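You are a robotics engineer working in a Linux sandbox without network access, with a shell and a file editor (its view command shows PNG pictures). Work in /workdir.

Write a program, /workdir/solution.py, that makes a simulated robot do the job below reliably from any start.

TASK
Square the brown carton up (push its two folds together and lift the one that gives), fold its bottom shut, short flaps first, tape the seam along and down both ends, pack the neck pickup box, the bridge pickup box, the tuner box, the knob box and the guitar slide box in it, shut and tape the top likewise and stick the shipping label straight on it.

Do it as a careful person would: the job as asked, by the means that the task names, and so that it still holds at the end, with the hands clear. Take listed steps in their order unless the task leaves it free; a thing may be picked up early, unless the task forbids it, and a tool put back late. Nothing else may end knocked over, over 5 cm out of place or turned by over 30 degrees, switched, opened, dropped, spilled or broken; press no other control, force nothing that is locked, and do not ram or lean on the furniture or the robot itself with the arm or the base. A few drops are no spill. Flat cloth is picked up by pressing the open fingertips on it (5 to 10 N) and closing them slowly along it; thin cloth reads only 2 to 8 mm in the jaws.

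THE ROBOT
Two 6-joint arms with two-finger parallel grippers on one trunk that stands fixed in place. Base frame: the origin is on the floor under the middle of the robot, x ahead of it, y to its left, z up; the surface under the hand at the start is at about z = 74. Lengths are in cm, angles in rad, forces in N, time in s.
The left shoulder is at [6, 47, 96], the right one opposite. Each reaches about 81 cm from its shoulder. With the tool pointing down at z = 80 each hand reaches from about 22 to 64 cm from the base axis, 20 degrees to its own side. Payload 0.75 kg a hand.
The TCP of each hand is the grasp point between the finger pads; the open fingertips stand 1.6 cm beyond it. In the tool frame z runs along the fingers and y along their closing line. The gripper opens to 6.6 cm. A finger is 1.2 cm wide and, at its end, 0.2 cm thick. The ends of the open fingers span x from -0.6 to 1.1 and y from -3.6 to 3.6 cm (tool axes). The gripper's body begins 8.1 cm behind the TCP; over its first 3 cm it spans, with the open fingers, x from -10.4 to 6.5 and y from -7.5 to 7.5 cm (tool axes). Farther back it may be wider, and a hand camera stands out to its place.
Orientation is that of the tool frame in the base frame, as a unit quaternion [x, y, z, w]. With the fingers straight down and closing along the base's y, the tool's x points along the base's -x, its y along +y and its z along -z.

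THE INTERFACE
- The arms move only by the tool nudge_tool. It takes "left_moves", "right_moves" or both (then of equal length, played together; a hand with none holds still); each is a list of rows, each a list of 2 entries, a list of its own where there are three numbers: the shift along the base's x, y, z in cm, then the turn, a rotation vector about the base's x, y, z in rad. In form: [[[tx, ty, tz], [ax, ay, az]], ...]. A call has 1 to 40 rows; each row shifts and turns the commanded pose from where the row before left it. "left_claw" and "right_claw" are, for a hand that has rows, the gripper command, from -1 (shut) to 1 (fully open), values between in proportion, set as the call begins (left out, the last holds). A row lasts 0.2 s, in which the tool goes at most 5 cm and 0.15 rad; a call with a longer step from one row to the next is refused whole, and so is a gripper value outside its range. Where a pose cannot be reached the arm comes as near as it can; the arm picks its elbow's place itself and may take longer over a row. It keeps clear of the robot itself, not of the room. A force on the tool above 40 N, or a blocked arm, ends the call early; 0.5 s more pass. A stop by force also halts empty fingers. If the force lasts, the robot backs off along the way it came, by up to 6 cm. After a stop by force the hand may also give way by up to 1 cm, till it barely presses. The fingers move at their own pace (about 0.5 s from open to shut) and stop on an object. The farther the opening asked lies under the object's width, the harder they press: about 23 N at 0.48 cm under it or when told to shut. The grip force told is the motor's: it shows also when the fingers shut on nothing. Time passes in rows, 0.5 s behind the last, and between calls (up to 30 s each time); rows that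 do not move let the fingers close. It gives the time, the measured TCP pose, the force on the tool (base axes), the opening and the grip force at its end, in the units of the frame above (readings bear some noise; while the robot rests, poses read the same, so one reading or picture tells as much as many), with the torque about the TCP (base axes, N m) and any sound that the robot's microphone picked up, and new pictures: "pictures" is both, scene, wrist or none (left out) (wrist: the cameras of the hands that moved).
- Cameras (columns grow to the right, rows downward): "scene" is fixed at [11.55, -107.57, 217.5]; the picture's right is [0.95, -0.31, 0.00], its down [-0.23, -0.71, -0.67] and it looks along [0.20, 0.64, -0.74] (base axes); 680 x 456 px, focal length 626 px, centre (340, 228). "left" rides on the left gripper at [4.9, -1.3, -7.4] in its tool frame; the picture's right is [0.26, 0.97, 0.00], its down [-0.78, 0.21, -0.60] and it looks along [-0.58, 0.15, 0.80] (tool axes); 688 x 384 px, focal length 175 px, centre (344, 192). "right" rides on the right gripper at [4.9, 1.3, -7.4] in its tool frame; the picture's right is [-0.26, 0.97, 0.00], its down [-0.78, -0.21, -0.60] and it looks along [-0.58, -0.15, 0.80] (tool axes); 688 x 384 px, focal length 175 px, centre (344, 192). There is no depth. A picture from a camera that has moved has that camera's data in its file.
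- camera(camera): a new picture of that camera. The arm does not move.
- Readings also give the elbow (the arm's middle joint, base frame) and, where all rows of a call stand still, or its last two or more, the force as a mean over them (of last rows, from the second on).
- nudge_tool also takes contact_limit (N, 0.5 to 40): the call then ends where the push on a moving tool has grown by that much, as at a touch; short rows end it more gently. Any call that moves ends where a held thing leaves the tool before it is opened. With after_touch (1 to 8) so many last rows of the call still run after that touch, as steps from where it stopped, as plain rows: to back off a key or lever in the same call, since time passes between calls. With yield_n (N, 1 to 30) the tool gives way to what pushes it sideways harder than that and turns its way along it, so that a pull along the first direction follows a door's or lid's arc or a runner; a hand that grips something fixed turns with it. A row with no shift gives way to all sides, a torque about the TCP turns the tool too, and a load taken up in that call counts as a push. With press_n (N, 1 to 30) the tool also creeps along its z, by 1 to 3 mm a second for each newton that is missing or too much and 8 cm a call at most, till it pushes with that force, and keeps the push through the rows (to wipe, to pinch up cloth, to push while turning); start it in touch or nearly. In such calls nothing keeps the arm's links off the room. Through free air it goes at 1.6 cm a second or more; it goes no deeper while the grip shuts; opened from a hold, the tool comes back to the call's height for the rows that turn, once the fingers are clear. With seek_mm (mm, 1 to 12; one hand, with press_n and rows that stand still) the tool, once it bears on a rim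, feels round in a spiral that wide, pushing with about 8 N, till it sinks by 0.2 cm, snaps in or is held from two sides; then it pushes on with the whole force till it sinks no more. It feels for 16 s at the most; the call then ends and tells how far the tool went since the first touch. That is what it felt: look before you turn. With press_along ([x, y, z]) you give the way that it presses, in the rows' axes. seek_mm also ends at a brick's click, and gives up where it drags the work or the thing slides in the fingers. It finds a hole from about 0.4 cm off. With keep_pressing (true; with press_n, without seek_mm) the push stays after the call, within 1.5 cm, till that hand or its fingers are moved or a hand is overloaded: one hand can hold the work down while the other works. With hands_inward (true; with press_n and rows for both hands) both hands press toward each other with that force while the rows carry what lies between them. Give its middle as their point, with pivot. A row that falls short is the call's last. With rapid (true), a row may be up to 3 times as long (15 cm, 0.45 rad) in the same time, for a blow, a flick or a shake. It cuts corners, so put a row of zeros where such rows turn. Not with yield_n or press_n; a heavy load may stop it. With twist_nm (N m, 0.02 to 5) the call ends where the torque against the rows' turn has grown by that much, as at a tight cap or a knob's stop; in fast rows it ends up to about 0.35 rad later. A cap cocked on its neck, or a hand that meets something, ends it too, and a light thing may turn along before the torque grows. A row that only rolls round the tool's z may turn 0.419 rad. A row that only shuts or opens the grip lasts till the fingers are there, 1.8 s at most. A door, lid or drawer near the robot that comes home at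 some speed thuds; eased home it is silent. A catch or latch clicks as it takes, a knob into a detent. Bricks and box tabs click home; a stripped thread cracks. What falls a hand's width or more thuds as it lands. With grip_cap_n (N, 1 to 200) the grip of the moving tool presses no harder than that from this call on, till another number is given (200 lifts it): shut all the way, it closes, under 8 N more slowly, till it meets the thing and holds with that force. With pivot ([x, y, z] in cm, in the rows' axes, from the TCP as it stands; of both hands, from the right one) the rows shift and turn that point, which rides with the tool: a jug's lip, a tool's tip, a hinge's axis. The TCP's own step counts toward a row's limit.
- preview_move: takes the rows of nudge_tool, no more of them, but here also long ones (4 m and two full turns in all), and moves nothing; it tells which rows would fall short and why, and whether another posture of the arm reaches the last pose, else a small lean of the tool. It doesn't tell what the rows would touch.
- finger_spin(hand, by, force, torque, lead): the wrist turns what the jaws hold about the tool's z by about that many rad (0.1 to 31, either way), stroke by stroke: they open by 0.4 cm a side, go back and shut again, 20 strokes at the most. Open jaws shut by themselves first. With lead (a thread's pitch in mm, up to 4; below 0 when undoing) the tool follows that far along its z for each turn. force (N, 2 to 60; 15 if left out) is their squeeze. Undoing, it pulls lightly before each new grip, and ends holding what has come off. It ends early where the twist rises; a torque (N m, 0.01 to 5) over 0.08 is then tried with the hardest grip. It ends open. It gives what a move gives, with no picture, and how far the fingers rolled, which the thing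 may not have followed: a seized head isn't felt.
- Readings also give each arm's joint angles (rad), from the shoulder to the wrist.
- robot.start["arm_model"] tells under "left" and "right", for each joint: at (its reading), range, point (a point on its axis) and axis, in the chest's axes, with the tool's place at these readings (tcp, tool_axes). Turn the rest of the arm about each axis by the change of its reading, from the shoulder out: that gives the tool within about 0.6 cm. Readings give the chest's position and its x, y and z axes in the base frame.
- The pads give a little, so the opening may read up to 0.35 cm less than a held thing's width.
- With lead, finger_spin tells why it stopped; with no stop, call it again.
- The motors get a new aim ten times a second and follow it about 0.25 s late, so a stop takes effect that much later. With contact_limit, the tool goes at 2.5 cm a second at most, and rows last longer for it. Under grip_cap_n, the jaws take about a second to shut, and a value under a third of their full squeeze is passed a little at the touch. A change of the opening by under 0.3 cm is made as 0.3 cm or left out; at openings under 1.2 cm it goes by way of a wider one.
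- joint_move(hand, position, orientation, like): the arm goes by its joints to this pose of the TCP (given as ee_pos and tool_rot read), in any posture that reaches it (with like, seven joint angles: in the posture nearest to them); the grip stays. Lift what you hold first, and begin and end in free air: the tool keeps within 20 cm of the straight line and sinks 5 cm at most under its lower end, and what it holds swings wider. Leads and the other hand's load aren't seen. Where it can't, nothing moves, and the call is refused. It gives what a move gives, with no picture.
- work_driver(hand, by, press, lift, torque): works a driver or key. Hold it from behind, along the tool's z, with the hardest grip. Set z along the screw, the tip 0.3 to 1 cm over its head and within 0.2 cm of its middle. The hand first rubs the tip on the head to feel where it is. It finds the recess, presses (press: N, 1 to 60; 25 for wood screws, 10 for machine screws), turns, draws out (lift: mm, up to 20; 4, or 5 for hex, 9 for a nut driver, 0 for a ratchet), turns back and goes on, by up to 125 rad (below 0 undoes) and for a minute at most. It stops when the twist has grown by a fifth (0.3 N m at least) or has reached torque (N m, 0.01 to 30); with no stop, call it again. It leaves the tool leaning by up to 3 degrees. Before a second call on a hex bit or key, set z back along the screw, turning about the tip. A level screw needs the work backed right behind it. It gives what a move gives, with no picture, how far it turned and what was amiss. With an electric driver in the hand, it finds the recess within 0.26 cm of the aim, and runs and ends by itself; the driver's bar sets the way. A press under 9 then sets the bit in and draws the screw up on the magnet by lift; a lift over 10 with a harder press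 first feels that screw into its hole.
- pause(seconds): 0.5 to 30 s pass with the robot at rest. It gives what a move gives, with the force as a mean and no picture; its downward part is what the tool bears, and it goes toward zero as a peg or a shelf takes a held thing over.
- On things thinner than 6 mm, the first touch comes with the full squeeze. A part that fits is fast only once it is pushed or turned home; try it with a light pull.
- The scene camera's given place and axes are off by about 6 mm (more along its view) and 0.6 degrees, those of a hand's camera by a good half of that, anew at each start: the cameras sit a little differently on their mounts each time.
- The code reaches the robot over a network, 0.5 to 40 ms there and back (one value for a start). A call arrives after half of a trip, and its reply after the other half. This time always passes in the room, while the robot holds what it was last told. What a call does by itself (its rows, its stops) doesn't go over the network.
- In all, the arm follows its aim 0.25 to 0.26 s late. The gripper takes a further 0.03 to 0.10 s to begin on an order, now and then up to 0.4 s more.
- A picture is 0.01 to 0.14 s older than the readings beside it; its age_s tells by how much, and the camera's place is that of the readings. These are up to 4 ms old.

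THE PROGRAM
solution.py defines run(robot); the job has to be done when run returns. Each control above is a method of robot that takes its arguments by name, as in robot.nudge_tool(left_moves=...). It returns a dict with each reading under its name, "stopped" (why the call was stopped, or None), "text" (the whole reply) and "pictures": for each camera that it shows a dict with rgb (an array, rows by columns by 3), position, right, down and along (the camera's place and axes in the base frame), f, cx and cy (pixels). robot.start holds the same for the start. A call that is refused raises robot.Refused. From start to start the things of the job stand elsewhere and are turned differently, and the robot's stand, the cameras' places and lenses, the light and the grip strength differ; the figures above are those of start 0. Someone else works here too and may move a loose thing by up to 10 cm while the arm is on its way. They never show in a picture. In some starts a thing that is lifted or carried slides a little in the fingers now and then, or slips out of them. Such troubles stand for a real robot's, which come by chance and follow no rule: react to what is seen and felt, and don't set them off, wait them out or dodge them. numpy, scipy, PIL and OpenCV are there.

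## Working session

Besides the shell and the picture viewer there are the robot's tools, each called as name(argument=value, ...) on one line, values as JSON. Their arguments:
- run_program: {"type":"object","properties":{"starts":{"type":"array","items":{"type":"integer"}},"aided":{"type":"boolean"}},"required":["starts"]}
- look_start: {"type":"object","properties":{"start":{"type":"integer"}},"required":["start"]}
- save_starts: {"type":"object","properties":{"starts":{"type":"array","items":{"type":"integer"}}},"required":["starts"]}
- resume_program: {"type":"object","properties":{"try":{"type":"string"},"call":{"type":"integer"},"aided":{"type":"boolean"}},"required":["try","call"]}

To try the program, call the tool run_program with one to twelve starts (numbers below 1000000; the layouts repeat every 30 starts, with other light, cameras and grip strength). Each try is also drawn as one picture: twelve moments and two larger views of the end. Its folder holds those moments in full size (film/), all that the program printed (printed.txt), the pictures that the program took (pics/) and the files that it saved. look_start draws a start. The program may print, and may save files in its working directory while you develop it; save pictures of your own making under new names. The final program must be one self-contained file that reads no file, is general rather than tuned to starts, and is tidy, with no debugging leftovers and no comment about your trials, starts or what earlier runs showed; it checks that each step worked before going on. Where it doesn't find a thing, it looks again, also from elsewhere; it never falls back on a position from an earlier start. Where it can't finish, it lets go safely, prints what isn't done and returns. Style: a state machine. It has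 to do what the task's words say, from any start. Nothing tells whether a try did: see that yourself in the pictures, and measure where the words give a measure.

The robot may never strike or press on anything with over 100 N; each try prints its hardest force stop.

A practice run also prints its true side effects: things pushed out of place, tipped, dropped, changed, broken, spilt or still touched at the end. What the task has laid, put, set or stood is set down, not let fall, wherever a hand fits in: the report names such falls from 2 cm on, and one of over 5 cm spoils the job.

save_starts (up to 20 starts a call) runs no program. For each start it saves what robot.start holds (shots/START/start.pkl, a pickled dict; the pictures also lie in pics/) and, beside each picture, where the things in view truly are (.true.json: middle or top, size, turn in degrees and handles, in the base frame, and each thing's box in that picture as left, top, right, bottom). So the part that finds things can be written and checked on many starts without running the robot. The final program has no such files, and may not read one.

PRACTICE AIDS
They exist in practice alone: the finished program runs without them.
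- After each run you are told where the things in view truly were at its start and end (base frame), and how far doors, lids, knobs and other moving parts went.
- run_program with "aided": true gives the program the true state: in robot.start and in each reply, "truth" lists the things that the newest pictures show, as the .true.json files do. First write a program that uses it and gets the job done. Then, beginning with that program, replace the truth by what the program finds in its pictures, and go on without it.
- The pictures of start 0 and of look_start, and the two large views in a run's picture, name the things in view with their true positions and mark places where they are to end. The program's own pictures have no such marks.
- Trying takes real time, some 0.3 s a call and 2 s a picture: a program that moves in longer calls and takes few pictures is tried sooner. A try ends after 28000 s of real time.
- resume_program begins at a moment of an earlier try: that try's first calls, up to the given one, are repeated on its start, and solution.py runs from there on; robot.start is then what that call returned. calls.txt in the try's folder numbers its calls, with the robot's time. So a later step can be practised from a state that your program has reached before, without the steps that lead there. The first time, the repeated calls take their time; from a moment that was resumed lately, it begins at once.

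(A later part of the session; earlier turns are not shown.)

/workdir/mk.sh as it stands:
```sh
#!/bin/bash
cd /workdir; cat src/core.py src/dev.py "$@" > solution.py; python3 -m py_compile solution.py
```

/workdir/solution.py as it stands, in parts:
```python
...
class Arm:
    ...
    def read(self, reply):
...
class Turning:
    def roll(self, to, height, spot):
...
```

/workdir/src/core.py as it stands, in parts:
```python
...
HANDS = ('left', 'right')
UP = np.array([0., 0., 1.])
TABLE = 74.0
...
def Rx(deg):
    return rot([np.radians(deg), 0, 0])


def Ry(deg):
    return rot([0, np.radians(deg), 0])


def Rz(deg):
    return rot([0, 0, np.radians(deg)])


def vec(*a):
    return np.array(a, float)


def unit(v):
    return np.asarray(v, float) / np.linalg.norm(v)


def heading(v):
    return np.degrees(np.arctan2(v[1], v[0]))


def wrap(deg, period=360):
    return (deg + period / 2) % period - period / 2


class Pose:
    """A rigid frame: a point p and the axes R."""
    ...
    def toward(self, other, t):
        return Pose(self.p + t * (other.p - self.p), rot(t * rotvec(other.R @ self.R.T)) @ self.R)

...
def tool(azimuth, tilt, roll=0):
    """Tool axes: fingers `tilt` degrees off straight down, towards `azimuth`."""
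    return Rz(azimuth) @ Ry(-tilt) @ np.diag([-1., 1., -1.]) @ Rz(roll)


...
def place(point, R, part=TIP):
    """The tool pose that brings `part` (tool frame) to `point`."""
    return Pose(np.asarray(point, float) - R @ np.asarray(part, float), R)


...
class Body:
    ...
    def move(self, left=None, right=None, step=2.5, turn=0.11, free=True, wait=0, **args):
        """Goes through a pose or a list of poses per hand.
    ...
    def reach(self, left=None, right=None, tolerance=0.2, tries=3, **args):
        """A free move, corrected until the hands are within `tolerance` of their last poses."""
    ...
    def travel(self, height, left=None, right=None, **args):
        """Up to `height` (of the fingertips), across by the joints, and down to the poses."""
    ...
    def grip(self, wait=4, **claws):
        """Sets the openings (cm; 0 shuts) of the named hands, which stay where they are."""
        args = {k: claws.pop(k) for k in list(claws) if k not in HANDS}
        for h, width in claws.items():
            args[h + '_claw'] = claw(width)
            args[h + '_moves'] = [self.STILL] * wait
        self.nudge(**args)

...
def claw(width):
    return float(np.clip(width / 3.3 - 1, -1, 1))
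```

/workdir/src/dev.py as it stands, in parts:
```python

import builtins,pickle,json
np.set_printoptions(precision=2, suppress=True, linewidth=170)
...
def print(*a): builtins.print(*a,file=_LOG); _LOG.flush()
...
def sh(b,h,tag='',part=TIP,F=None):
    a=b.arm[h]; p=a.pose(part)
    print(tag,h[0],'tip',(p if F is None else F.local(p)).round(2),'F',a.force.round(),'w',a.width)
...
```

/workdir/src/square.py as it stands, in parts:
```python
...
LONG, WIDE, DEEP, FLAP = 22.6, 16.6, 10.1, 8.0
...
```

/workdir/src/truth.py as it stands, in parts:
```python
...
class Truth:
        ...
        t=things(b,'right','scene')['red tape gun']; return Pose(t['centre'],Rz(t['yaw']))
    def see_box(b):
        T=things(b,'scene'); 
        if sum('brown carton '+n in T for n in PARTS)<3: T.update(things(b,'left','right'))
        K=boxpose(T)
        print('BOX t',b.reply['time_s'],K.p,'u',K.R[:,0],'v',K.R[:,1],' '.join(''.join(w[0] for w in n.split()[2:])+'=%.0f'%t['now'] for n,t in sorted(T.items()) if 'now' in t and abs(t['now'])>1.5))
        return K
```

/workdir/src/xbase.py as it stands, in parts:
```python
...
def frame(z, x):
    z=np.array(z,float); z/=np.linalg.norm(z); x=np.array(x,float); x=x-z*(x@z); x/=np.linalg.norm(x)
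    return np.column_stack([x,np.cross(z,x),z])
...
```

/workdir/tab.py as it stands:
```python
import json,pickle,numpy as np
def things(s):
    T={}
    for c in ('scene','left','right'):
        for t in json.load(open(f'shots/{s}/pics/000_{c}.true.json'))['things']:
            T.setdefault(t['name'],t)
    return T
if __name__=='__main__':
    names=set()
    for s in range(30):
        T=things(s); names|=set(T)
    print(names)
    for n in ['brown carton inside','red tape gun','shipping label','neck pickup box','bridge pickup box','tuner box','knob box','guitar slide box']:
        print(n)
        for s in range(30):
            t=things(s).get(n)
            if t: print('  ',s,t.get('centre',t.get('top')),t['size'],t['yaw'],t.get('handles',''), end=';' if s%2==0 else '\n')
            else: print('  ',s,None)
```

```bash
cd /workdir && for f in src/e13.py src/e14.py src/e15.py src/e16.py; do echo "#### $f"; cat $f; done; ls pics | head -60; for r in 024 025 026 027 028; do ls -d runs/${r}_*; cut -c1-200 $(find runs/${r}_* -name log.txt) | head -12; done
```

```text
#### src/e13.py
import re
def scan(b,h,R,y,z):
    a=b.arm[h]; T=place((42,y,z),R)
    rows=[[(T.p-a.pose.p).tolist(),rotvec(T.R@a.pose.R.T).tolist()]]+[[[-1,0,0],[0,0,0]]]*26
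    t=b.robot.preview_move(**{h+'_moves':rows})['text']
    m=re.search(r'\(row (\d+): ([^;]*)',t)
    return '  -  ' if not m else '%3d%s'%(43-int(m.group(1)),'b ' if 'body' in m.group(2) else 'p ' if 'posture' in m.group(2) else 's ' if 'stret' in m.group(2) else '? ')
def run(robot):
    b=Body(robot)
    b.move(left=Pose((40,25,95),tool(-20,20,20)),right=Pose((45,-30,100),tool(20,10,0)))
    for roll in (90,0,-90):
        for az in (0,-30,-60):
            print('roll',roll,'az',az,' | '.join(''.join(scan(b,'left',tool(az,t,roll),12,z) for t in (0,30,45,60)) for z in (74.5,82,92)))
    P=where(b); U,V=P.R[:,0],P.R[:,1]; Y=P.yaw+90
    F=vec(.25,-3.3,1.6)
    RL=tool(Y-25,45,110); RR=tool(Y+70,22,105)
    b.move(left=place(P(2,-15.5,8),RL),right=place(P(29,-3,9),RR,F),left_claw=-1,right_claw=1)
    b.move(left=place(P(2,-15.5,1.5),RL),right=place(P(28.7,-3,1.5),RR,F))
    b.press('left',5); sh(b,'left','touch',F=P); zl=b.left.pose(TIP)[2]-74
    b.press('right',5); sh(b,'right','touch',F,P); zr=b.right.pose(F)[2]-74
    b.reach(left=place(P(2,-15,zl+.65),RL),right=place(P(28.5,-3,zr+.3),RR,F),tolerance=.15); sh(b,'left',F=P); sh(b,'right',part=F,F=P)
    b.move(left=place(P(2,-12,zl+.65),RL),step=.5); sh(b,'left',F=P); cart(b)
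    b.press('left',10,keep=True,rows=8); sh(b,'left','pin',F=P); cart(b)
    P=where(b); U,V=P.R[:,0],P.R[:,1]
    b.move(right=place(P(26.2,-3,zr+.2),RR,F),step=.5,free=False); sh(b,'right',part=F,F=P); cart(b)
    def arc(a):
        t=np.radians(a); RR=tool(Y+70-a*.15,22+min(28,a*1.),105)
        return place(P(11+15.5*np.cos(t),-3,zr+15.5*np.sin(t)),RR,F-[0,0,min(1.8,a/12)])
    for A in ((5,10),(15,20,30),(45,60),(75,90)):
        b.move(right=[arc(a) for a in A],step=.7,free=False); sh(b,'right',part=F,F=P); cart(b,A[-1])
    b.move(right=[arc(a) for a in (75,60,45)],step=1.,free=False); cart(b)
    b.move(right=b.right.goal+U*4+UP*3,pictures='scene'); cart(b)
#### src/e14.py
def run(robot):
    b=Body(robot)
    P=where(b); U,V=P.R[:,0],P.R[:,1]; Y=P.yaw+90
    F=vec(.25,-3.3,1.6)
    RL=tool(Y,38,90); RR=tool(Y+70,22,105)
    b.move(left=place(P(2,-15.5,8),RL),right=place(P(29,-3,9),RR,F),left_claw=-1,right_claw=1)
    b.move(left=place(P(2,-15.5,1.5),RL),right=place(P(28.7,-3,1.5),RR,F))
    b.press('left',5); sh(b,'left','touch',F=P); zl=b.left.pose(TIP)[2]-74
    b.press('right',5); sh(b,'right','touch',F,P); zr=b.right.pose(F)[2]-74
    b.reach(left=place(P(2,-15,zl+.65),RL),right=place(P(28.5,-3,zr+.3),RR,F),tolerance=.15); sh(b,'left',F=P); sh(b,'right',part=F,F=P)
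    b.move(left=place(P(2,-12,zl+.65),RL),step=.5); sh(b,'left',F=P); cart(b)
    b.press('left',10,keep=True,rows=8); sh(b,'left','pin',F=P); cart(b)
    P=where(b); U,V=P.R[:,0],P.R[:,1]
    b.move(right=place(P(26.2,-3,zr+.2),RR,F),step=.5,free=False); sh(b,'right',part=F,F=P); cart(b)
    def arc(a):
        t=np.radians(a); RR=tool(Y+70-a*.15,22+min(28,a*1.),105)
        return place(P(11+15.5*np.cos(t),-3,zr+15.5*np.sin(t)),RR,F-[0,0,min(1.8,a/12)])
    for A in ((5,10),(15,20,30),(45,60),(75,90)):
        b.move(right=[arc(a) for a in A],step=.7,free=False); sh(b,'right',part=F,F=P); cart(b,A[-1])
    b.move(right=[arc(a) for a in (75,60,45)],step=1.,free=False); cart(b)
    b.move(right=b.right.goal+U*4+UP*3); cart(b)
    RL2=tool(Y-70,25,20)
    b.move(left=[b.left.goal+UP*2-V*1,place(P(-2,-17,14),tool(Y-30,35,60)),place(P(-12,0,14),RL2),place(P(-10,0,4.5),RL2)],left_claw=1); cart(b)
    b.move(left=place(P(6,0,4.5),RL2),step=1,pictures='scene'); cart(b)
    b.move(left=b.left.goal-U*4+UP*8)
    P=where(b); U,V=P.R[:,0],P.R[:,1]; Y=P.yaw+90; print(P.p,P.yaw)
    RL=tool(Y,45,90)
    b.move(left=[place(P(-14,-16,14),tool(Y-40,35,60)),place(P(-2,-15,8),RL),place(P(-2,-10.5,1.8),RL)],left_claw=-1)
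    b.press('left',10,keep=True); sh(b,'left','pin',F=P); cart(b)
    def arc2(a):
        t=np.radians(a); RR=tool(Y+65,50,110)
        return place(P(11+13*np.cos(t)+.3*np.sin(t),-3,13*np.sin(t)-.3*np.cos(t)),RR)
    b.move(right=arc2(35)+U*4+UP*3,right_claw=-1); b.move(right=arc2(35)); cart(b)
    for top in (120,140,155):
        b.move(right=[arc2(a) for a in range(50 if top==120 else 75,top+1,5)],step=1.,free=False,pictures='scene'); sh(b,'right',F=P); cart(b,top)
        b.move(right=[arc2(a) for a in range(top,54 if top==120 else 69,-5)],step=1.,free=False,wait=3); sh(b,'right',F=P); cart(b,'back')
#### src/e15.py
def ang(b,tag):
    o=look(b,'scene'); T={t['name']:t for t in o['truth']}
    g=lambda n:T.get('brown carton '+n,{}).get('now')
    print(tag,'t',b.reply['time_s'],'lw',g('left wall'),'bw',g('back wall'),'rw',g('right wall'),T.get('brown carton inside',{}).get('yaw'))
def run(robot):
    b=Body(robot)
    P=where(b); U,V=P.R[:,0],P.R[:,1]; Y=P.yaw+90
    F=vec(.25,-3.3,1.6)
    b.press('left',10,keep=True,rows=4)
    def arc(a,r=14.5):
        t=np.radians(a); RR=tool(Y+60,50,105)
        return place(P(11+r*np.cos(t),-3,r*np.sin(t)),RR,F-[0,0,min(1.,max(0,(110-a)/20))])
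    sh(b,'right',part=F,F=P); ang(b,'start')
    robot.pause(seconds=10)
    for top in (90,105,120):
        if top>90:
            b.move(right=[arc(a) for a in range(50,top+1,5)],step=1.,free=False); sh(b,'right',part=F,F=P); ang(b,top)
            robot.pause(seconds=2)
        for a in range(top-12,top-50,-12):
            b.move(right=arc(a),step=.7,free=False); cart(b,a)
        b.move(right=arc(45)+U*2); ang(b,'free'); robot.pause(seconds=10); ang(b,'later')
#### src/e16.py
def run(robot):
    b=Body(robot)
    P=where(b); U,V=P.R[:,0],P.R[:,1]; Y=P.yaw+90
    print(TRUTH.get('brown carton'),TRUTH.get('brown carton right wall'))
    F=vec(.25,-3.3,1.6)
    b.move(right=b.right.goal+U*8+UP*6)
    b.press('left',10,keep=True,rows=4)
    for i in range(2):
        b.nudge(left_moves=[[(vec(0,-.5,0)).tolist(),[0,0,0]]]*14,press_n=8,press_along=[0,0,-1],keep_pressing=True); sh(b,'left',F=P); ang(b)
    b.press('left',10,keep=True,rows=4)
    P=where(b); U,V=P.R[:,0],P.R[:,1]; Y=P.yaw+90
    def arc(a,r=14.):
        t=np.radians(a); RR=tool(Y+60,50,105)
        return place(P(11+r*np.cos(t),-3,r*np.sin(t)),RR,F-[0,0,min(1.,max(0,(110-a)/20))])
    b.move(right=arc(45)+U*2)
    for top in (140,155,168):
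        b.move(right=[arc(a) for a in range(50,top+1,4)],step=1.,free=False); sh(b,'right',part=F,F=P); ang(b,top)
        b.move(right=[arc(a) for a in range(top,100,-5)],step=.7,free=False); ang(b,100)
        b.move(right=[arc(a) for a in range(100,55,-5)],step=.5,free=False); ang(b,55)
a.png
b.png
m0.png
m12.png
m18.png
m24.png
m6.png
v.png
v2.png
runs/024_start9
 r tip [ 42.99 -26.87  74.63] F [-5. -5.  9.] w 2.2
 [{'name': 'red tape gun', 'centre': [45.9, -23.5, 93.7], 'size': [30.7, 12.5, 5.8], 'yaw': 9.0, 'tilt': 4, 'foot_top_z': [90.2, 97.2], 'handles': [[36.9, -26.8, 93.9]]}]
 [{'name': 'red tape gun', 'centre': [49.0, -2.6, 98.5], 'size': [30.7, 12.5, 5.8], 'yaw': -1.0, 'tilt': 87, 'foot_top_z': [82.1, 114.9], 'handles': [[42.4, -2.6, 105.3]]}]
 [{'name': 'red tape gun', 'centre': [48.8, -2.3, 93.3], 'size': [30.7, 12.5, 5.8], 'yaw': -1.0, 'tilt': 87, 'foot_top_z': [77.0, 109.7], 'handles': [[42.2, -2.3, 100.2]]}]
 r tip [45.97 -0.48 95.  ] F [-1. -1.  0.] w 2.2
[52.69 -2.45 77.95]
 [{'name': 'red tape gun', 'centre': [48.9, -2.1, 92.3], 'size': [30.7, 12.5, 5.8], 'yaw': 1.0, 'tilt': 89, 'foot_top_z': [76.1, 108.5], 'handles': [[42.1, -2.3, 98.9]]}]
 r tip [42.1  -0.47 94.43] F [11.  9. -9.] w 2.2
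 [{'name': 'red tape gun', 'centre': [45.0, -2.1, 91.7], 'size': [30.7, 12.5, 5.8], 'yaw': 1.0, 'tilt': 89, 'foot_top_z': [75.5, 107.9], 'handles': [[38.2, -2.3, 98.4]]}]
 r tip [38.18 -0.51 94.6 ] F [ 9.  8. -9.] w 2.2
 [{'name': 'red tape gun', 'centre': [41.1, -2.2, 92.0], 'size': [30.7, 12.5, 5.8], 'yaw': 1.0, 'tilt': 88, 'foot_top_z': [75.8, 108.2], 'handles': [[34.2, -2.4, 98.6]]}]
 r tip [34.13 -0.56 94.68] F [ 8.  9. -9.] w 2.2
runs/025_start9
 r tip [46.22 -0.41 93.29] F [-2. -1.  5.] w 2.2
 [('red tape gun', [49.2, -1.9, 90.7], '', [74.7, 106.7], [[42.1, -2.2, 97.0]])]
 r tip [46.19 -0.38 93.14] F [0. 0. 6.] w 2.2
 [('red tape gun', [49.2, -1.9, 90.7], '', [74.7, 106.6], [[42.0, -2.2, 96.9]])]
 r tip [42.1  -0.35 91.09] F [ 8.  6. -1.] w 2.39
 [('red tape gun', [45.4, -1.8, 89.5], '', [74.6, 104.5], [[37.2, -2.2, 94.3]])]
 r tip [38.03 -0.41 89.22] F [6. 6. 1.] w 2.51
 [('red tape gun', [41.3, -2.1, 88.5], '', [74.4, 102.6], [[32.6, -1.7, 92.2]])]
 r tip [33.88 -0.37 87.41] F [4. 5. 2.] w 2.74
 [('red tape gun', [37.0, -2.2, 87.4], '', [74.4, 100.3], [[27.9, -1.5, 90.0]])]
 r tip [31.5  -0.68 92.06] F [  6.   9. -10.] w 2.17
 [('red tape gun', [34.3, -3.6, 90.2], '', [74.4, 106.1], [[27.0, -1.5, 96.0]])]
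runs/026_start9
 r tip [52.86 -1.83 94.72] F [9. 4. 8.] w 2.2
 [('red tape gun', [53.4, -3.7, 89.8], '', [73.7, 105.9], [[52.9, -3.6, 99.3]])]
 r tip [46.24 -1.81 92.16] F [11.  6.  4.] w 2.55
 [('red tape gun', [45.5, -4.8, 87.9], '', [71.1, 104.6], [[47.3, -2.7, 96.9]])]
 [('red tape gun', [46.8, -3.9, 91.4], '', [75.5, 107.4], [[46.0, -3.7, 100.9]])]
 r tip [43.07  6.76 95.3 ] F [4. 5. 6.] w 2.2
 [('red tape gun', [44.2, 4.7, 90.9], '', [75.2, 106.6], [[42.1, 5.0, 100.1]])]
 r tip [48.78  7.05 94.86] F [-11.  -8.   4.] w 2.32
 [('red tape gun', [49.6, 4.7, 90.4], '', [74.6, 106.3], [[48.3, 5.7, 99.8]])]
 [('red tape gun', [50.5, 4.6, 93.0], '', [77.4, 108.5], [[48.6, 4.8, 102.3]])]
STOP stopped in row 3 (right hand): the force on the tool passed its limit at 40 N (the reading
 r tip [39.08 18.38 94.34] F [4. 6. 3.] w 2.2
runs/027_start9
runs/028_start9
  TXT ["left hand out of reach, approached as far as the arm can: row 1 (row 1: the arm would meet the robot's body; short by 1.6 cm and 0.0 rad)"]
  TXT ["left hand out of reach, approached as far as the arm can: row 1 (row 1: the arm would meet the robot's body; short by 0.0 cm and 0.0 rad)"]
touch l tip [  1.65 -15.44   8.06] F [-2.  6.  4.] w 0.0
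touch r tip [29.21 -3.18  3.65] F [0. 2. 3.] w 6.61
 l tip [  2.07 -15.1    8.74] F [ 2. -6. -4.] w 0.0
 r tip [28.46 -3.09  3.9 ] F [2. 1. 2.] w 6.61
 l tip [  1.73 -11.97   8.63] F [-3.  8.  2.] w 0.0
 t 13.8 bbf=0 bw=178 fbf=0 lbf=0 rbf=-0 rtf=-0 rw=2 ([43.8, 14.0, 74.2], -90.0, 0) ([39.3, 14.0, 82.3], -90.0)
pin l tip [  1.77 -11.92   5.33] F [-2.  6.  4.] w 0.0
 t 15.9 bbf=0 bw=178 fbf=0 lbf=0 rbf=-0 rtf=-0 rw=2 ([43.8, 14.0, 74.2], -90.0, 0) ([39.3, 14.0, 82.3], -90.0)
 r tip [26.43 -3.06  3.63] F [-7. -6.  2.] w 6.61
 t 17.5 bbf=0 btf=0 bw=178 fbf=0 lbf=0 rbf=-0 rtf=-0 rw=2 ([43.8, 14.0, 74.2], -90.0, 0) ([39.3, 14.0, 82.3], -90.0)
```

View /workdir/start0/pics/000_scene.png

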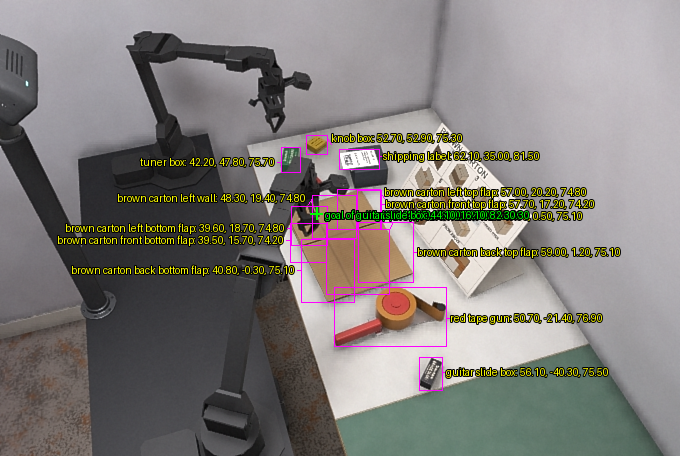

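```bash
cd /workdir && ls runs/024_start9 runs/024_start9/pics runs/025_start9/pics runs/026_start9/pics runs/02[0-3]*/pics | head -120; cat mont.py
```

```text
runs/020_start0/pics:
000_left.json
000_left.png
000_right.json
000_right.png
000_scene.json
000_scene.png
001_scene.json
001_scene.png
020_scene.json
020_scene.png
025_scene.json
025_scene.png
032_scene.json
032_scene.png

runs/021_start0/pics:
033_scene.json
033_scene.png
036_scene.json
036_scene.png
042_scene.json
042_scene.png

runs/022_start0/pics:
029_scene.json
029_scene.png

runs/023_start0/pics:
029_scene.json
029_scene.png
034_scene.json
034_scene.png

runs/024_start9:
calls.txt
film
film.png
log.txt
pics
printed.txt
solution.py

runs/024_start9/pics:
000_left.json
000_left.png
000_right.json
000_right.png
000_scene.json
000_scene.png
002_left.json
002_left.png
002_right.json
002_right.png
009_right.json
009_right.png
009_scene.json
009_scene.png
010_right.json
010_right.png
010_scene.json
010_scene.png
014_left.json
014_left.png
015_right.json
015_right.png
015_scene.json
015_scene.png
019_left.json
019_left.png
022_left.json
022_left.png
023_right.json
023_right.png
024_scene.json
024_scene.png
025_right.json
025_right.png
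025_scene.json
025_scene.png
026_left.json
026_left.png
027_right.json
027_right.png
027_scene.json
027_scene.png
028_left.json
028_left.png
029_right.json
029_right.png
029_scene.json
029_scene.png
030_left.json
030_left.png
031_right.json
031_right.png
031_scene.json
031_scene.png
032_left.json
032_left.png

runs/025_start9/pics:
024_scene.json
024_scene.png
028_left.json
028_left.png
029_scene.json
029_scene.png
031_left.json
031_left.png
032_scene.json
032_scene.png
034_left.json
034_left.png
035_scene.json
035_scene.png
037_left.json
037_left.png
038_scene.json
038_scene.png
import sys
from PIL import Image, ImageDraw
def mont(files,out,cols=2,scale=1.0,crop=None):
    ims=[Image.open(f).convert('RGB') for f in files]
    if crop: ims=[i.crop(crop) for i in ims]
    ims=[i.resize((int(i.width*scale),int(i.height*scale)),Image.LANCZOS) for i in ims]
    w=max(i.width for i in ims);h=max(i.height for i in ims)
    W=Image.new('RGB',(w*cols,h*((len(ims)+cols-1)//cols)))
    for k,i in enumerate(ims):
        ImageDraw.Draw(i).text((3,3),files[k].split('/')[-1][:-4],fill=(255,255,0))
        W.paste(i,(w*(k%cols),h*(k//cols)))
    W.save(out)
if __name__=='__main__':
    import argparse
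    a=argparse.ArgumentParser(); a.add_argument('files',nargs='+'); a.add_argument('-c',type=int,default=2); a.add_argument('-s',type=float,default=1); a.add_argument('-k'); a.add_argument('-o',default='/workdir/pics/v.png')
    a=a.parse_args(); mont(a.files,a.o,a.c,a.s,tuple(map(int,a.k.split(','))) if a.k else None)
```

```bash
cd /workdir && python3 mont.py runs/024_start9/pics/0{19,22,26,28}_left.png runs/025_start9/pics/0{28,31}_left.png -c 2 -s 1.1
```

```text
(no output)
```

View /workdir/pics/v.png

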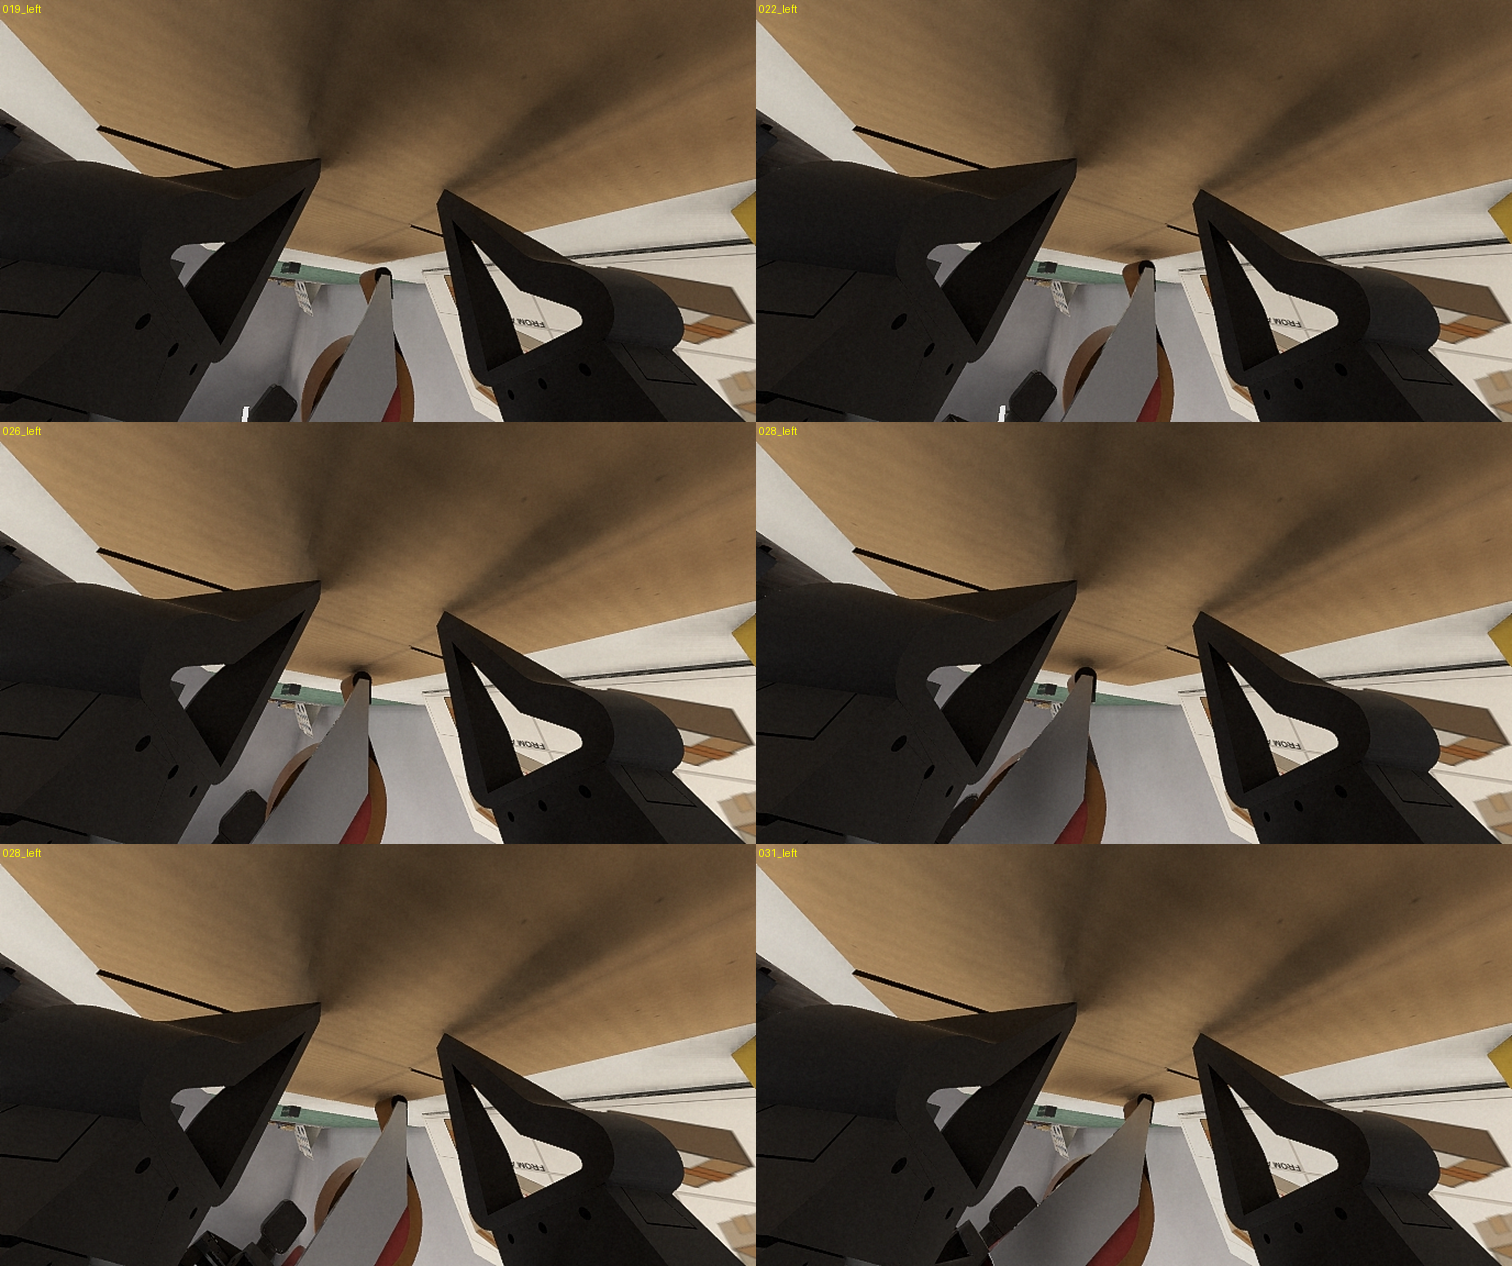

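```bash
cd /workdir && python3 mont.py runs/024_start9/pics/002_right.png runs/024_start9/pics/009_right.png runs/024_start9/pics/014_left.png runs/024_start9/pics/015_right.png -c 2 -s 1.1; ls runs/00*/pics | head -80 | tr '\n' ' '
```

```text
runs/003_start2/pics: 000_left.json 000_left.png 000_right.json 000_right.png 000_scene.json 000_scene.png  runs/004_start0/pics: 000_left.json 000_left.png 000_right.json 000_right.png 000_scene.json 000_scene.png 001_left.json 001_left.png 001_right.json 001_right.png 001_scene.json 001_scene.png 005_left.json 005_left.png 006_left.json 006_left.png 008_left.json 008_left.png 009_left.json 009_left.png 010_left.json 010_left.png 013_right.json 013_right.png 014_right.json 014_right.png 015_right.json 015_right.png 018_right.json 018_right.png 022_right.json 022_right.png 024_scene.json 024_scene.png  runs/005_start0/pics: 000_left.json 000_left.png 000_right.json 000_right.png 000_scene.json 000_scene.png 002_left.json 002_left.png 003_left.json 003_left.png 006_right.json 006_right.png 008_right.json 008_right.png 009_right.json 009_right.png 010_right.json 010_right.png 012_right.json 012_right.png 012_scene.json 012_scene.png 013_right.json 013_right.png 013_scene.json 013_scene.png 014_left.json 014_left.png 015_left.json 015_left.png 017_left.json 017_left.png  runs/006_start0/pics: 000_left.json 
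```

View /workdir/pics/v.png

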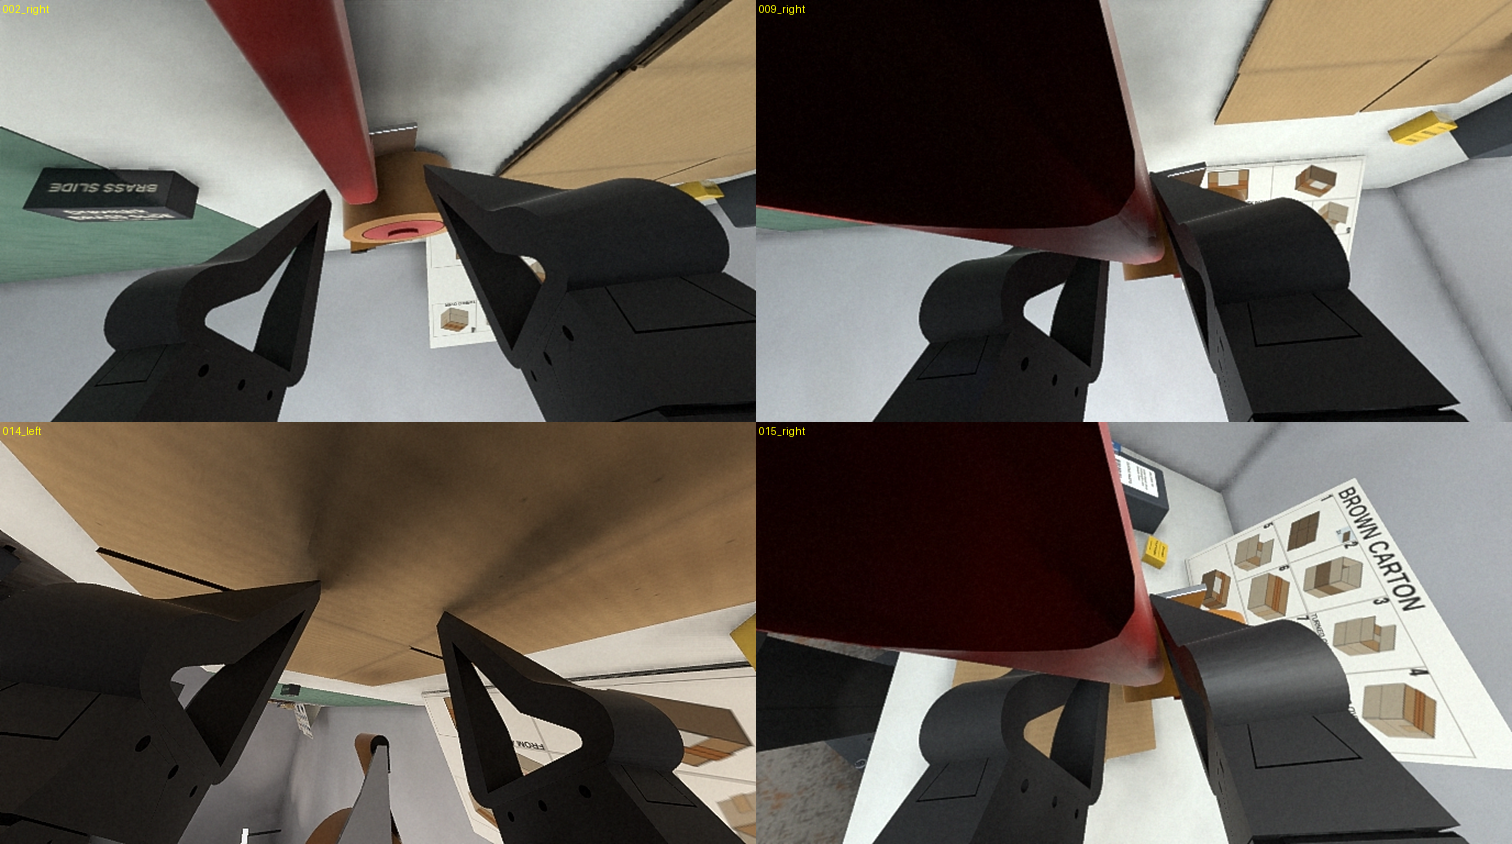

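```bash
cd /workdir && python3 mont.py runs/004_start0/pics/0{13,14,15,18,22}_right.png runs/005_start0/pics/0{06,08,09,10,12,13}_right.png runs/005_start0/pics/017_left.png -c 3 -s .75
```

```text
(no output)
```

View /workdir/pics/v.png

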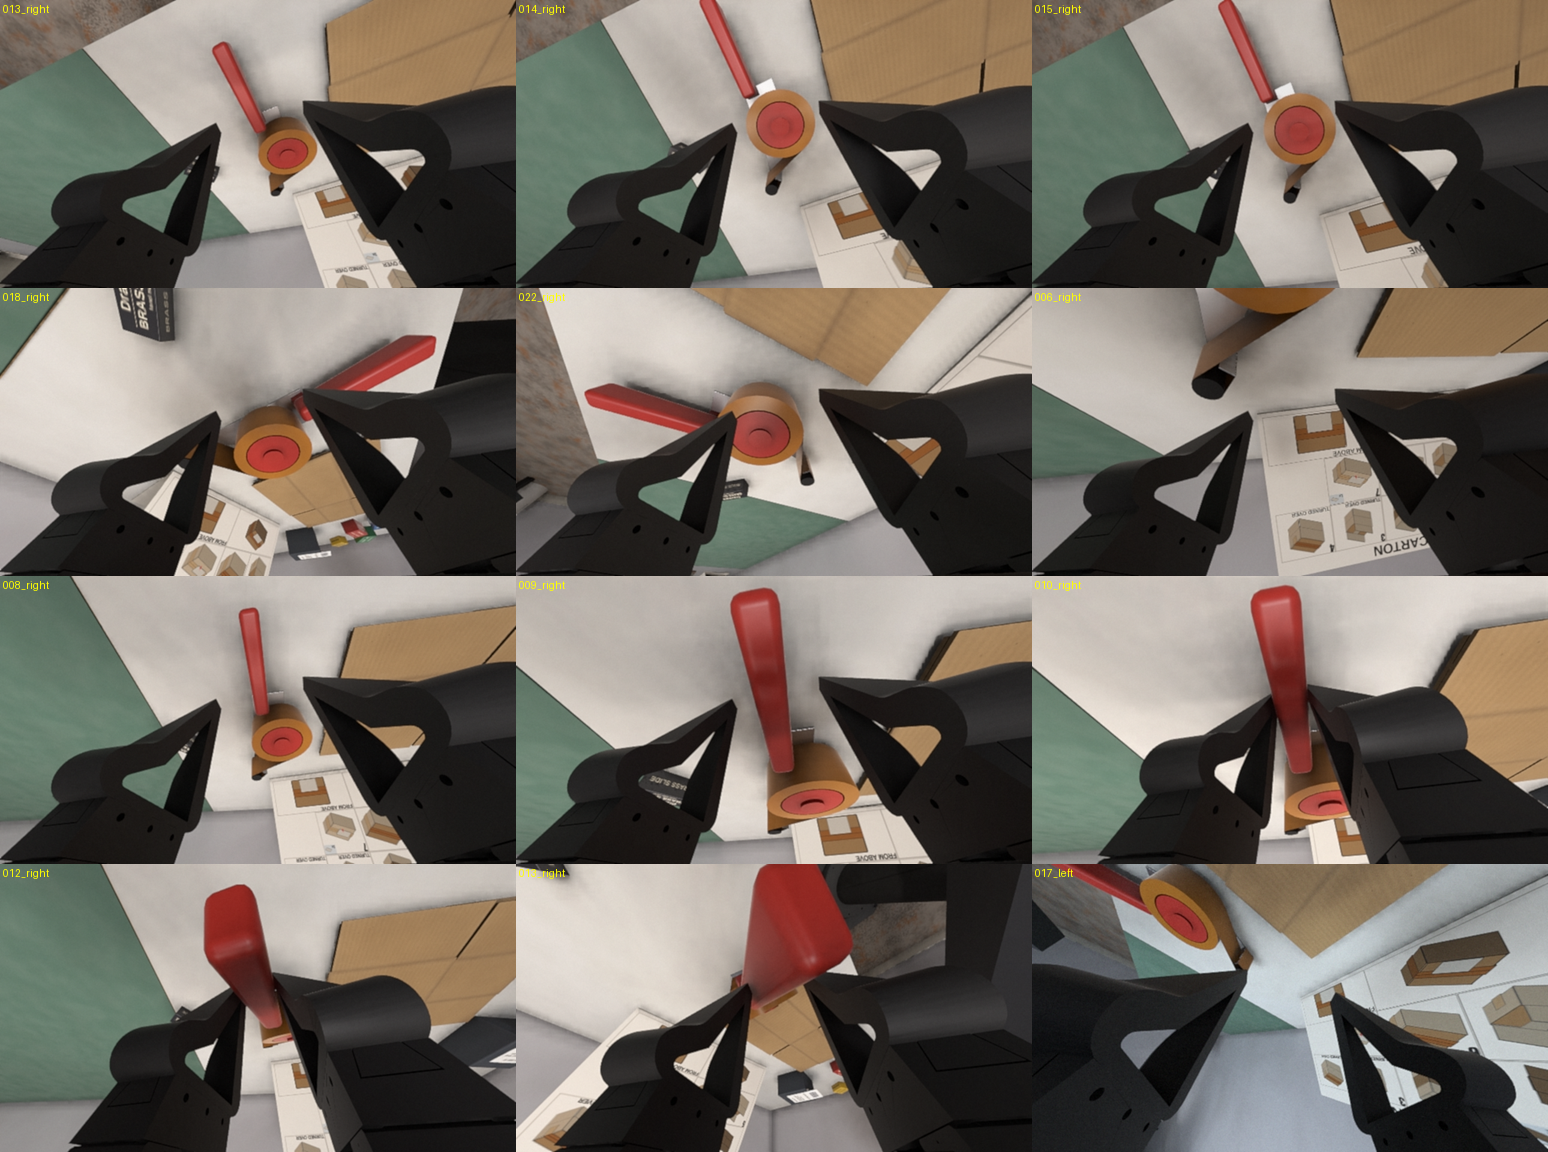

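```bash
cd /workdir && python3 -c "
from PIL import Image
a=Image.open('runs/005_start0/pics/006_right.png').crop((160,0,460,200)).resize((900,600),Image.LANCZOS)
b=Image.open('runs/004_start0/pics/015_right.png').crop((230,0,430,300)).resize((400,600),Image.LANCZOS)
W=Image.new('RGB',(1300,600));W.paste(a,(0,0));W.paste(b,(900,0));W.save('pics/v.png')"
```

```text
(no output)
```

View /workdir/pics/v.png

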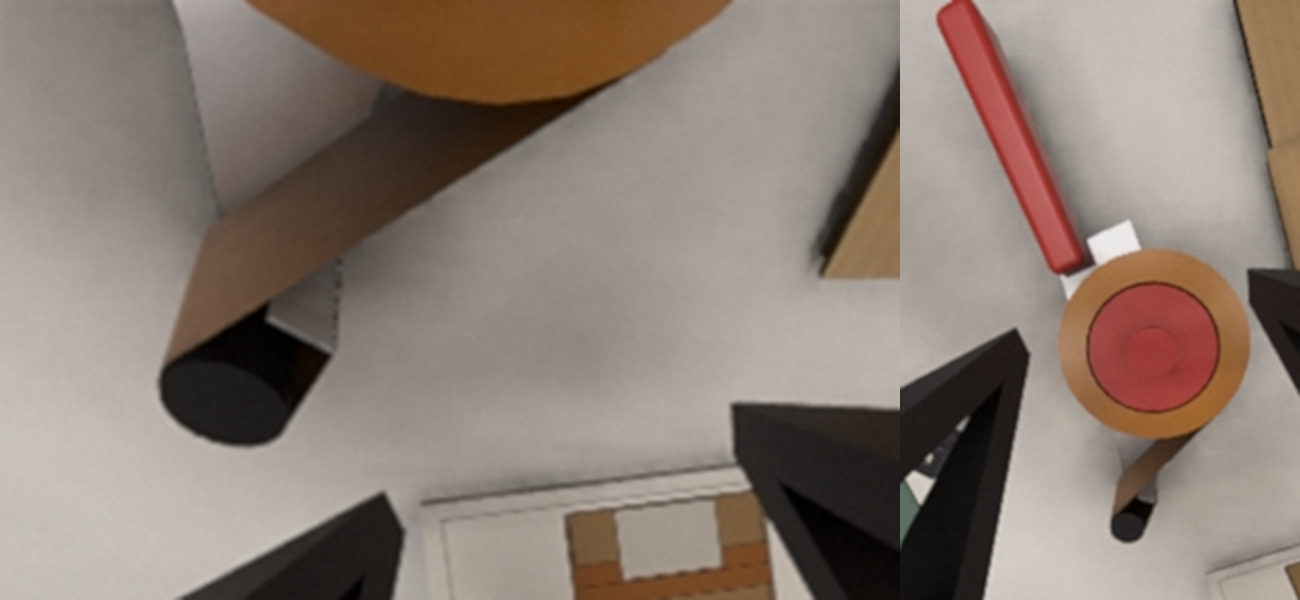

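```bash
cd /workdir && cat > src/roll.py <<'EOF'


SIDE = {'left': 1, 'right': -1}


def level(K):
    """The level frame at the carton's middle whose y runs along its length, to the left."""
    u = K.R[:, 0]
    return Pose(K.p, Rz(wrap(heading(u) + 90, 180)))


def clasp(hand, out=0., lean=22, around=4):
    """The pose of a hand whose fingertips bear on an end wall, in the level frame."""
    s = SIDE[hand]
    z = -Ry(around) @ vec(-np.sin(np.radians(lean)), s * np.cos(np.radians(lean)), 0)
    x = unit(z * z[1] * s - vec(0, s, 0))
    return place((0, s * (LONG / 2 + out), 0), np.column_stack([x, np.cross(z, x), z]), (.85, 0, 1.6))


def pinch(hand, bend=0., back=0., tilt=82, height=1.):
    """The pose of a hand on a short flap of the lying tube, bent inward by `bend` degrees."""
    s = SIDE[hand]
    hinge = Pose((-4.7, s * 11.15, height), Rz(s * bend))
    return hinge @ Pose((-5.6 - back, 0, 0), tool(0, tilt))


class Turning:
    def stand_up(self, to):
        F = level(self.see_box())
        both = lambda *frames, **how: {h: [f @ pinch(h, **how) for f in frames] for h in HANDS}
        self.travel(92, **{h: p[0] for h, p in both(F, back=6.5).items()}, left_claw=claw(5), right_claw=claw(5))
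        self.reach(**both(F), step=1.2)
        self.grip(left=0, right=0, wait=6); sh(self,'left',F=F); sh(self,'right',F=F); self.see_box()
        high = TABLE + 17
        end = Pose((*to.p[:2], TABLE + 13.1), to.R @ Ry(90))
        a, b = F + UP * (high - F.p[2]), end + UP * (high - end.p[2])
        self.move(**both(a), step=1.2); assert self.see_box().p[2] > high - 3
        self.move(**both(*[a.toward(b, t) + UP * -2 * t ** 3 for t in np.linspace(0, 1, 10)[1:]]), step=1.5, turn=.08); self.see_box()
        self.move(**both(end), step=.6, free=False); self.see_box()
        self.grip(left=3, right=3)
        self.move(**both(end, back=5), step=1.2); self.see_box()

    def fold_short(self):
        F = level(self.see_box())

        def arc(hand, a, r=5.8):
            s = SIDE[hand]
            R = tool(-90 * s, np.interp(a, (0, 90, 130), (35, 20, 14)), 0)
            return F @ place(vec(0, s * 11.15, 4.7) + Rx(s * a) @ vec(0, s * .15, r), R)
        both = lambda angles: {h: [arc(h, a) for a in angles] for h in HANDS}
        self.travel(F.p[2] + 15, **{h: arc(h, -25) for h in HANDS}, left_claw=-1, right_claw=-1)
        self.move(**both(np.linspace(-25, 90, 9)), step=.7, free=False); self.see_box()
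        self.move(**both(np.linspace(90, 125, 5)), step=.7, free=False, wait=10); self.see_box()
        self.move(**both(np.linspace(125, 30, 9)), step=.7, free=False); self.see_box()
EOF
cat > src/r2.py <<'EOF'
class Job(Truth,Squaring,Turning,Body): pass
def run(robot):
    b=Job(robot)
    try:
        b.stand_up(Pose((43,0,0))); b.fold_short()
    except (Failed,AssertionError) as e: print('FAILED',repr(e)); b.see_box()
EOF
cat mock.py; cat geo.py; ./mk.sh src/square.py src/truth.py src/roll.py src/r2.py
```

```text
"""kinematic stand-in for the robot: catches python errors and unreachable poses"""
import sys,os,pickle,runpy,numpy as np,json,copy
from scipy.spatial.transform import Rotation as Rot
s=int(sys.argv[1]) if len(sys.argv)>1 else 0
st=pickle.load(open(f'/workdir/shots/{s}/start.pkl','rb'))
from tab import things
if len(sys.argv)>2: st['right_ee_pos']=[35,-15,92]
os.chdir('/workdir'); TR=list(things(s).values())
os.makedirs('/tmp/mock',exist_ok=True); os.chdir('/tmp/mock')
sys.path.insert(0,'/workdir'); import geo
G=runpy.run_path('/workdir/solution.py')
W=set()
def warn(n,h,k,*a):
    if (n,h,k) not in W: W.add((n,h,k)); import traceback; print('mock:',k,h,[f'{f.name}:{f.lineno}' for f in traceback.extract_stack() if 'solution' in f.filename][1:3],*a)
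class R:
    class Refused(Exception): pass
    def __init__(s):
        s.o=dict(st); s.o['truth']=TR; s.start=dict(s.o); s.n=0; s.q={}
    def nudge_tool(s,**k):
        n=0
        for h in ('left','right'):
            if h+'_claw' in k: s.o[h+'_grip_width']=(k[h+'_claw']+1)*3.3
            if h+'_moves' not in k: continue
            p=np.array(s.o[h+'_ee_pos']);M=Rot.from_quat(s.o[h+'_tool_rot']); n=len(k[h+'_moves']); assert 0<n<=40
            for t,a in k[h+'_moves']:
                assert np.linalg.norm(t)<=5 and np.linalg.norm(a)<=.15,('row',h,t,a)
                p=p+t;M=Rot.from_rotvec(a)*M
                P=geo.Pose(p,M.as_matrix()); A=geo.Arm(h); w=s.o[h+'_grip_width']; q0=s.q.get(h,np.delete(s.o[h+'_joint angles'],2)*A.signs); q=A.joints(P,q0)
                if q is None: warn(s.n,h,'reach',p); continue
                s.q[h]=q
                if min((q-A.LOW).min(),(A.HIGH-q).min())<.08 or q[2]<.42: warn(s.n,h,'limit',p,q)
                if abs(q-q0).max()>.45: warn(s.n,h,'fast joint',p,q)
                if geo.plat(P,w,16,83)<1.5: warn(s.n,h,'platform',p,geo.plat(P,w,16,83))
            s.o[h+'_ee_pos']=p.tolist();s.o[h+'_tool_rot']=M.as_quat().tolist()
            A=G['Arm'](h);P=G['Pose'](p,M.as_matrix());q=A.joints(P,np.delete(s.o[h+'_joint angles'],2)*A.signs)
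            q=s.q.get(h)
            if q is not None: s.o[h+'_joint angles']=np.insert(q*A.signs,2,0).tolist()
        s.n+=1;s.o['time_s']+=.5+.2*n; s.o['text']='';s.o['stopped']=None
        return dict(s.o)
    def camera(s,camera): return dict(pictures={camera:st['pictures'][camera]},truth=TR,text='')
    def preview_move(s,**k): return dict(text='')
    def pause(s,seconds): return dict(s.o)
r=R();G['run'](r);print('mock ok',r.n,'calls',round(r.o['time_s']),'s')
"""dev: gripper point model, clearances"""
exec(open('/workdir/src/core.py').read())
import itertools
np.set_printoptions(precision=2, suppress=True, linewidth=170)
def boxpts(lo,hi,n=4): return np.array(list(itertools.product(*[np.linspace(a,b,n) for a,b in zip(lo,hi)])))
def body(width=0):
    h=width/2
    return dict(rail=boxpts((-3,-5.2-h*.7,-11.1),(3,5.2+h*.7,-8.1)),lump=boxpts((-10.4,-2.1,-11.1),(-3,2.1,-8.1)),cam=boxpts((3,-2,-11.1),(6.5,2,-7.4)),wrist=boxpts((-3,-3,-22),(3,3,-11)))
def fingers(width=0,start=0.):
    P=[]
    for s in (-1,1):
        for t in np.linspace(start,1,8):
            z=1.6-9.7*t
            for x in (-.35-2.65*t,.85+2.15*t):
                for y in (0,.2+3*t): P.append((x,s*(width/2+y),z))
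    return np.array(P)
def allpts(width=0): return np.vstack(list(body(width).values())+[fingers(width)])
def boxdist(pts,F,half):
    d=np.abs(F.local(pts))-half
    return (np.linalg.norm(np.maximum(d,0),axis=1)+np.minimum(d.max(1),0)).min()
def plat(pose,width=0,x0=20,z0=83):
    p=pose(allpts(width)); d=np.stack([p[:,0]-x0,p[:,2]-z0],1)
    return (np.linalg.norm(np.maximum(d,0),axis=1)+np.minimum(d.max(1),0)).min()
if __name__=='__main__':
    D={(90,0):((23,29,31,36),(20,23,26,30)),(90,-30):((23,28,32,34),(20,23,26,29)),(0,0):((19,27,31,37),(17,18,19,29)),(0,-30):((22,27,29,34),(19,20,21,28))}
    for x0,z0 in ((20,83),(16,83),(14,84),(14,82)):
        r=[plat(place((x,12,z),tool(az,t,roll)),6.6,x0,z0) for (roll,az),v in D.items() for z,xs in zip((74.5,82),v) for t,x in zip((0,30,45,60),xs)]
        print(x0,z0,np.array(r).round(1),np.std(r))
```

```bash
cd /workdir && sed -i "s|G=runpy.run_path('/workdir/solution.py')|G=runpy.run_path('/workdir/solution.py',init_globals={'MOCK':True})|" mock.py && sed -i "s|^import builtins,pickle,json|import builtins,pickle,json\nMOCK=globals().get('MOCK',False)|" src/dev.py && python3 - <<'EOF'
import re
s=open('/workdir/src/truth.py').read()
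s=s.replace("    def see_box(b):\n","    def see_box(b):\n        if MOCK: return b.K\n")
open('/workdir/src/truth.py','w').write(s)
s=open('/workdir/src/roll.py').read()
s=s.replace("self.move(**both(a), step=1.2); assert self.see_box().p[2] > high - 3","self.move(**both(a), step=1.2); self.K = a @ Pose(R=Rz(-90)); assert self.see_box().p[2] > high - 3")
s=s.replace("        self.grip(left=3, right=3)\n","        self.grip(left=3, right=3); self.K = end @ Pose(R=Rz(-90))\n")
open('/workdir/src/roll.py','w').write(s)
EOF
cat > src/r2.py <<'EOF'
class Job(Truth,Squaring,Turning,Body): pass
def run(robot):
    b=Job(robot); b.K=Pose((53.2,3.2,82.3),Rz(-92))
    try:
        b.stand_up(Pose((43,0,0))); b.fold_short()
    except (Failed,AssertionError) as e: print('FAILED',repr(e)); b.see_box()
EOF
./mk.sh src/square.py src/truth.py src/roll.py src/r2.py; python3 mock.py 7 r; cat /tmp/mock/log.txt
```

```text
mock: platform left ['stand_up:493', 'travel:274'] [36.81 14.5  83.39] 0.34701894942529066
mock: fast joint right ['stand_up:493', 'travel:274'] [ 35.22 -14.76  94.62] [ 0.84  0.3   1.55 -0.01  1.28  0.83]
mock: platform right ['stand_up:493', 'travel:274'] [35.98 -6.95 83.46] 0.4227279072464256
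mock: platform left ['stand_up:494', 'reach:253'] [38.19 14.37 83.47] 0.4613987374720492
mock: platform right ['stand_up:494', 'reach:253'] [37.38 -6.88 83.56] 0.5837282865950186
mock: limit left ['stand_up:503', 'move:242'] [ 43.96  11.19 102.41] [-0.72  0.82  0.42 -0.1   2.01 -0.77]
mock: limit right ['stand_up:503', 'move:242'] [ 43.96 -11.19 102.41] [0.72 0.82 0.42 0.1  2.01 0.77]
mock ok 11 calls 23 s
 l tip [-9.14 11.32  0.33] F [1. 0. 0.] w 0.0
 r tip [ -9.12 -11.36   0.29] F [-0.  1.  0.] w 0.0
FAILED Failed('the left hand cannot reach [43. 14. 98.]')
```

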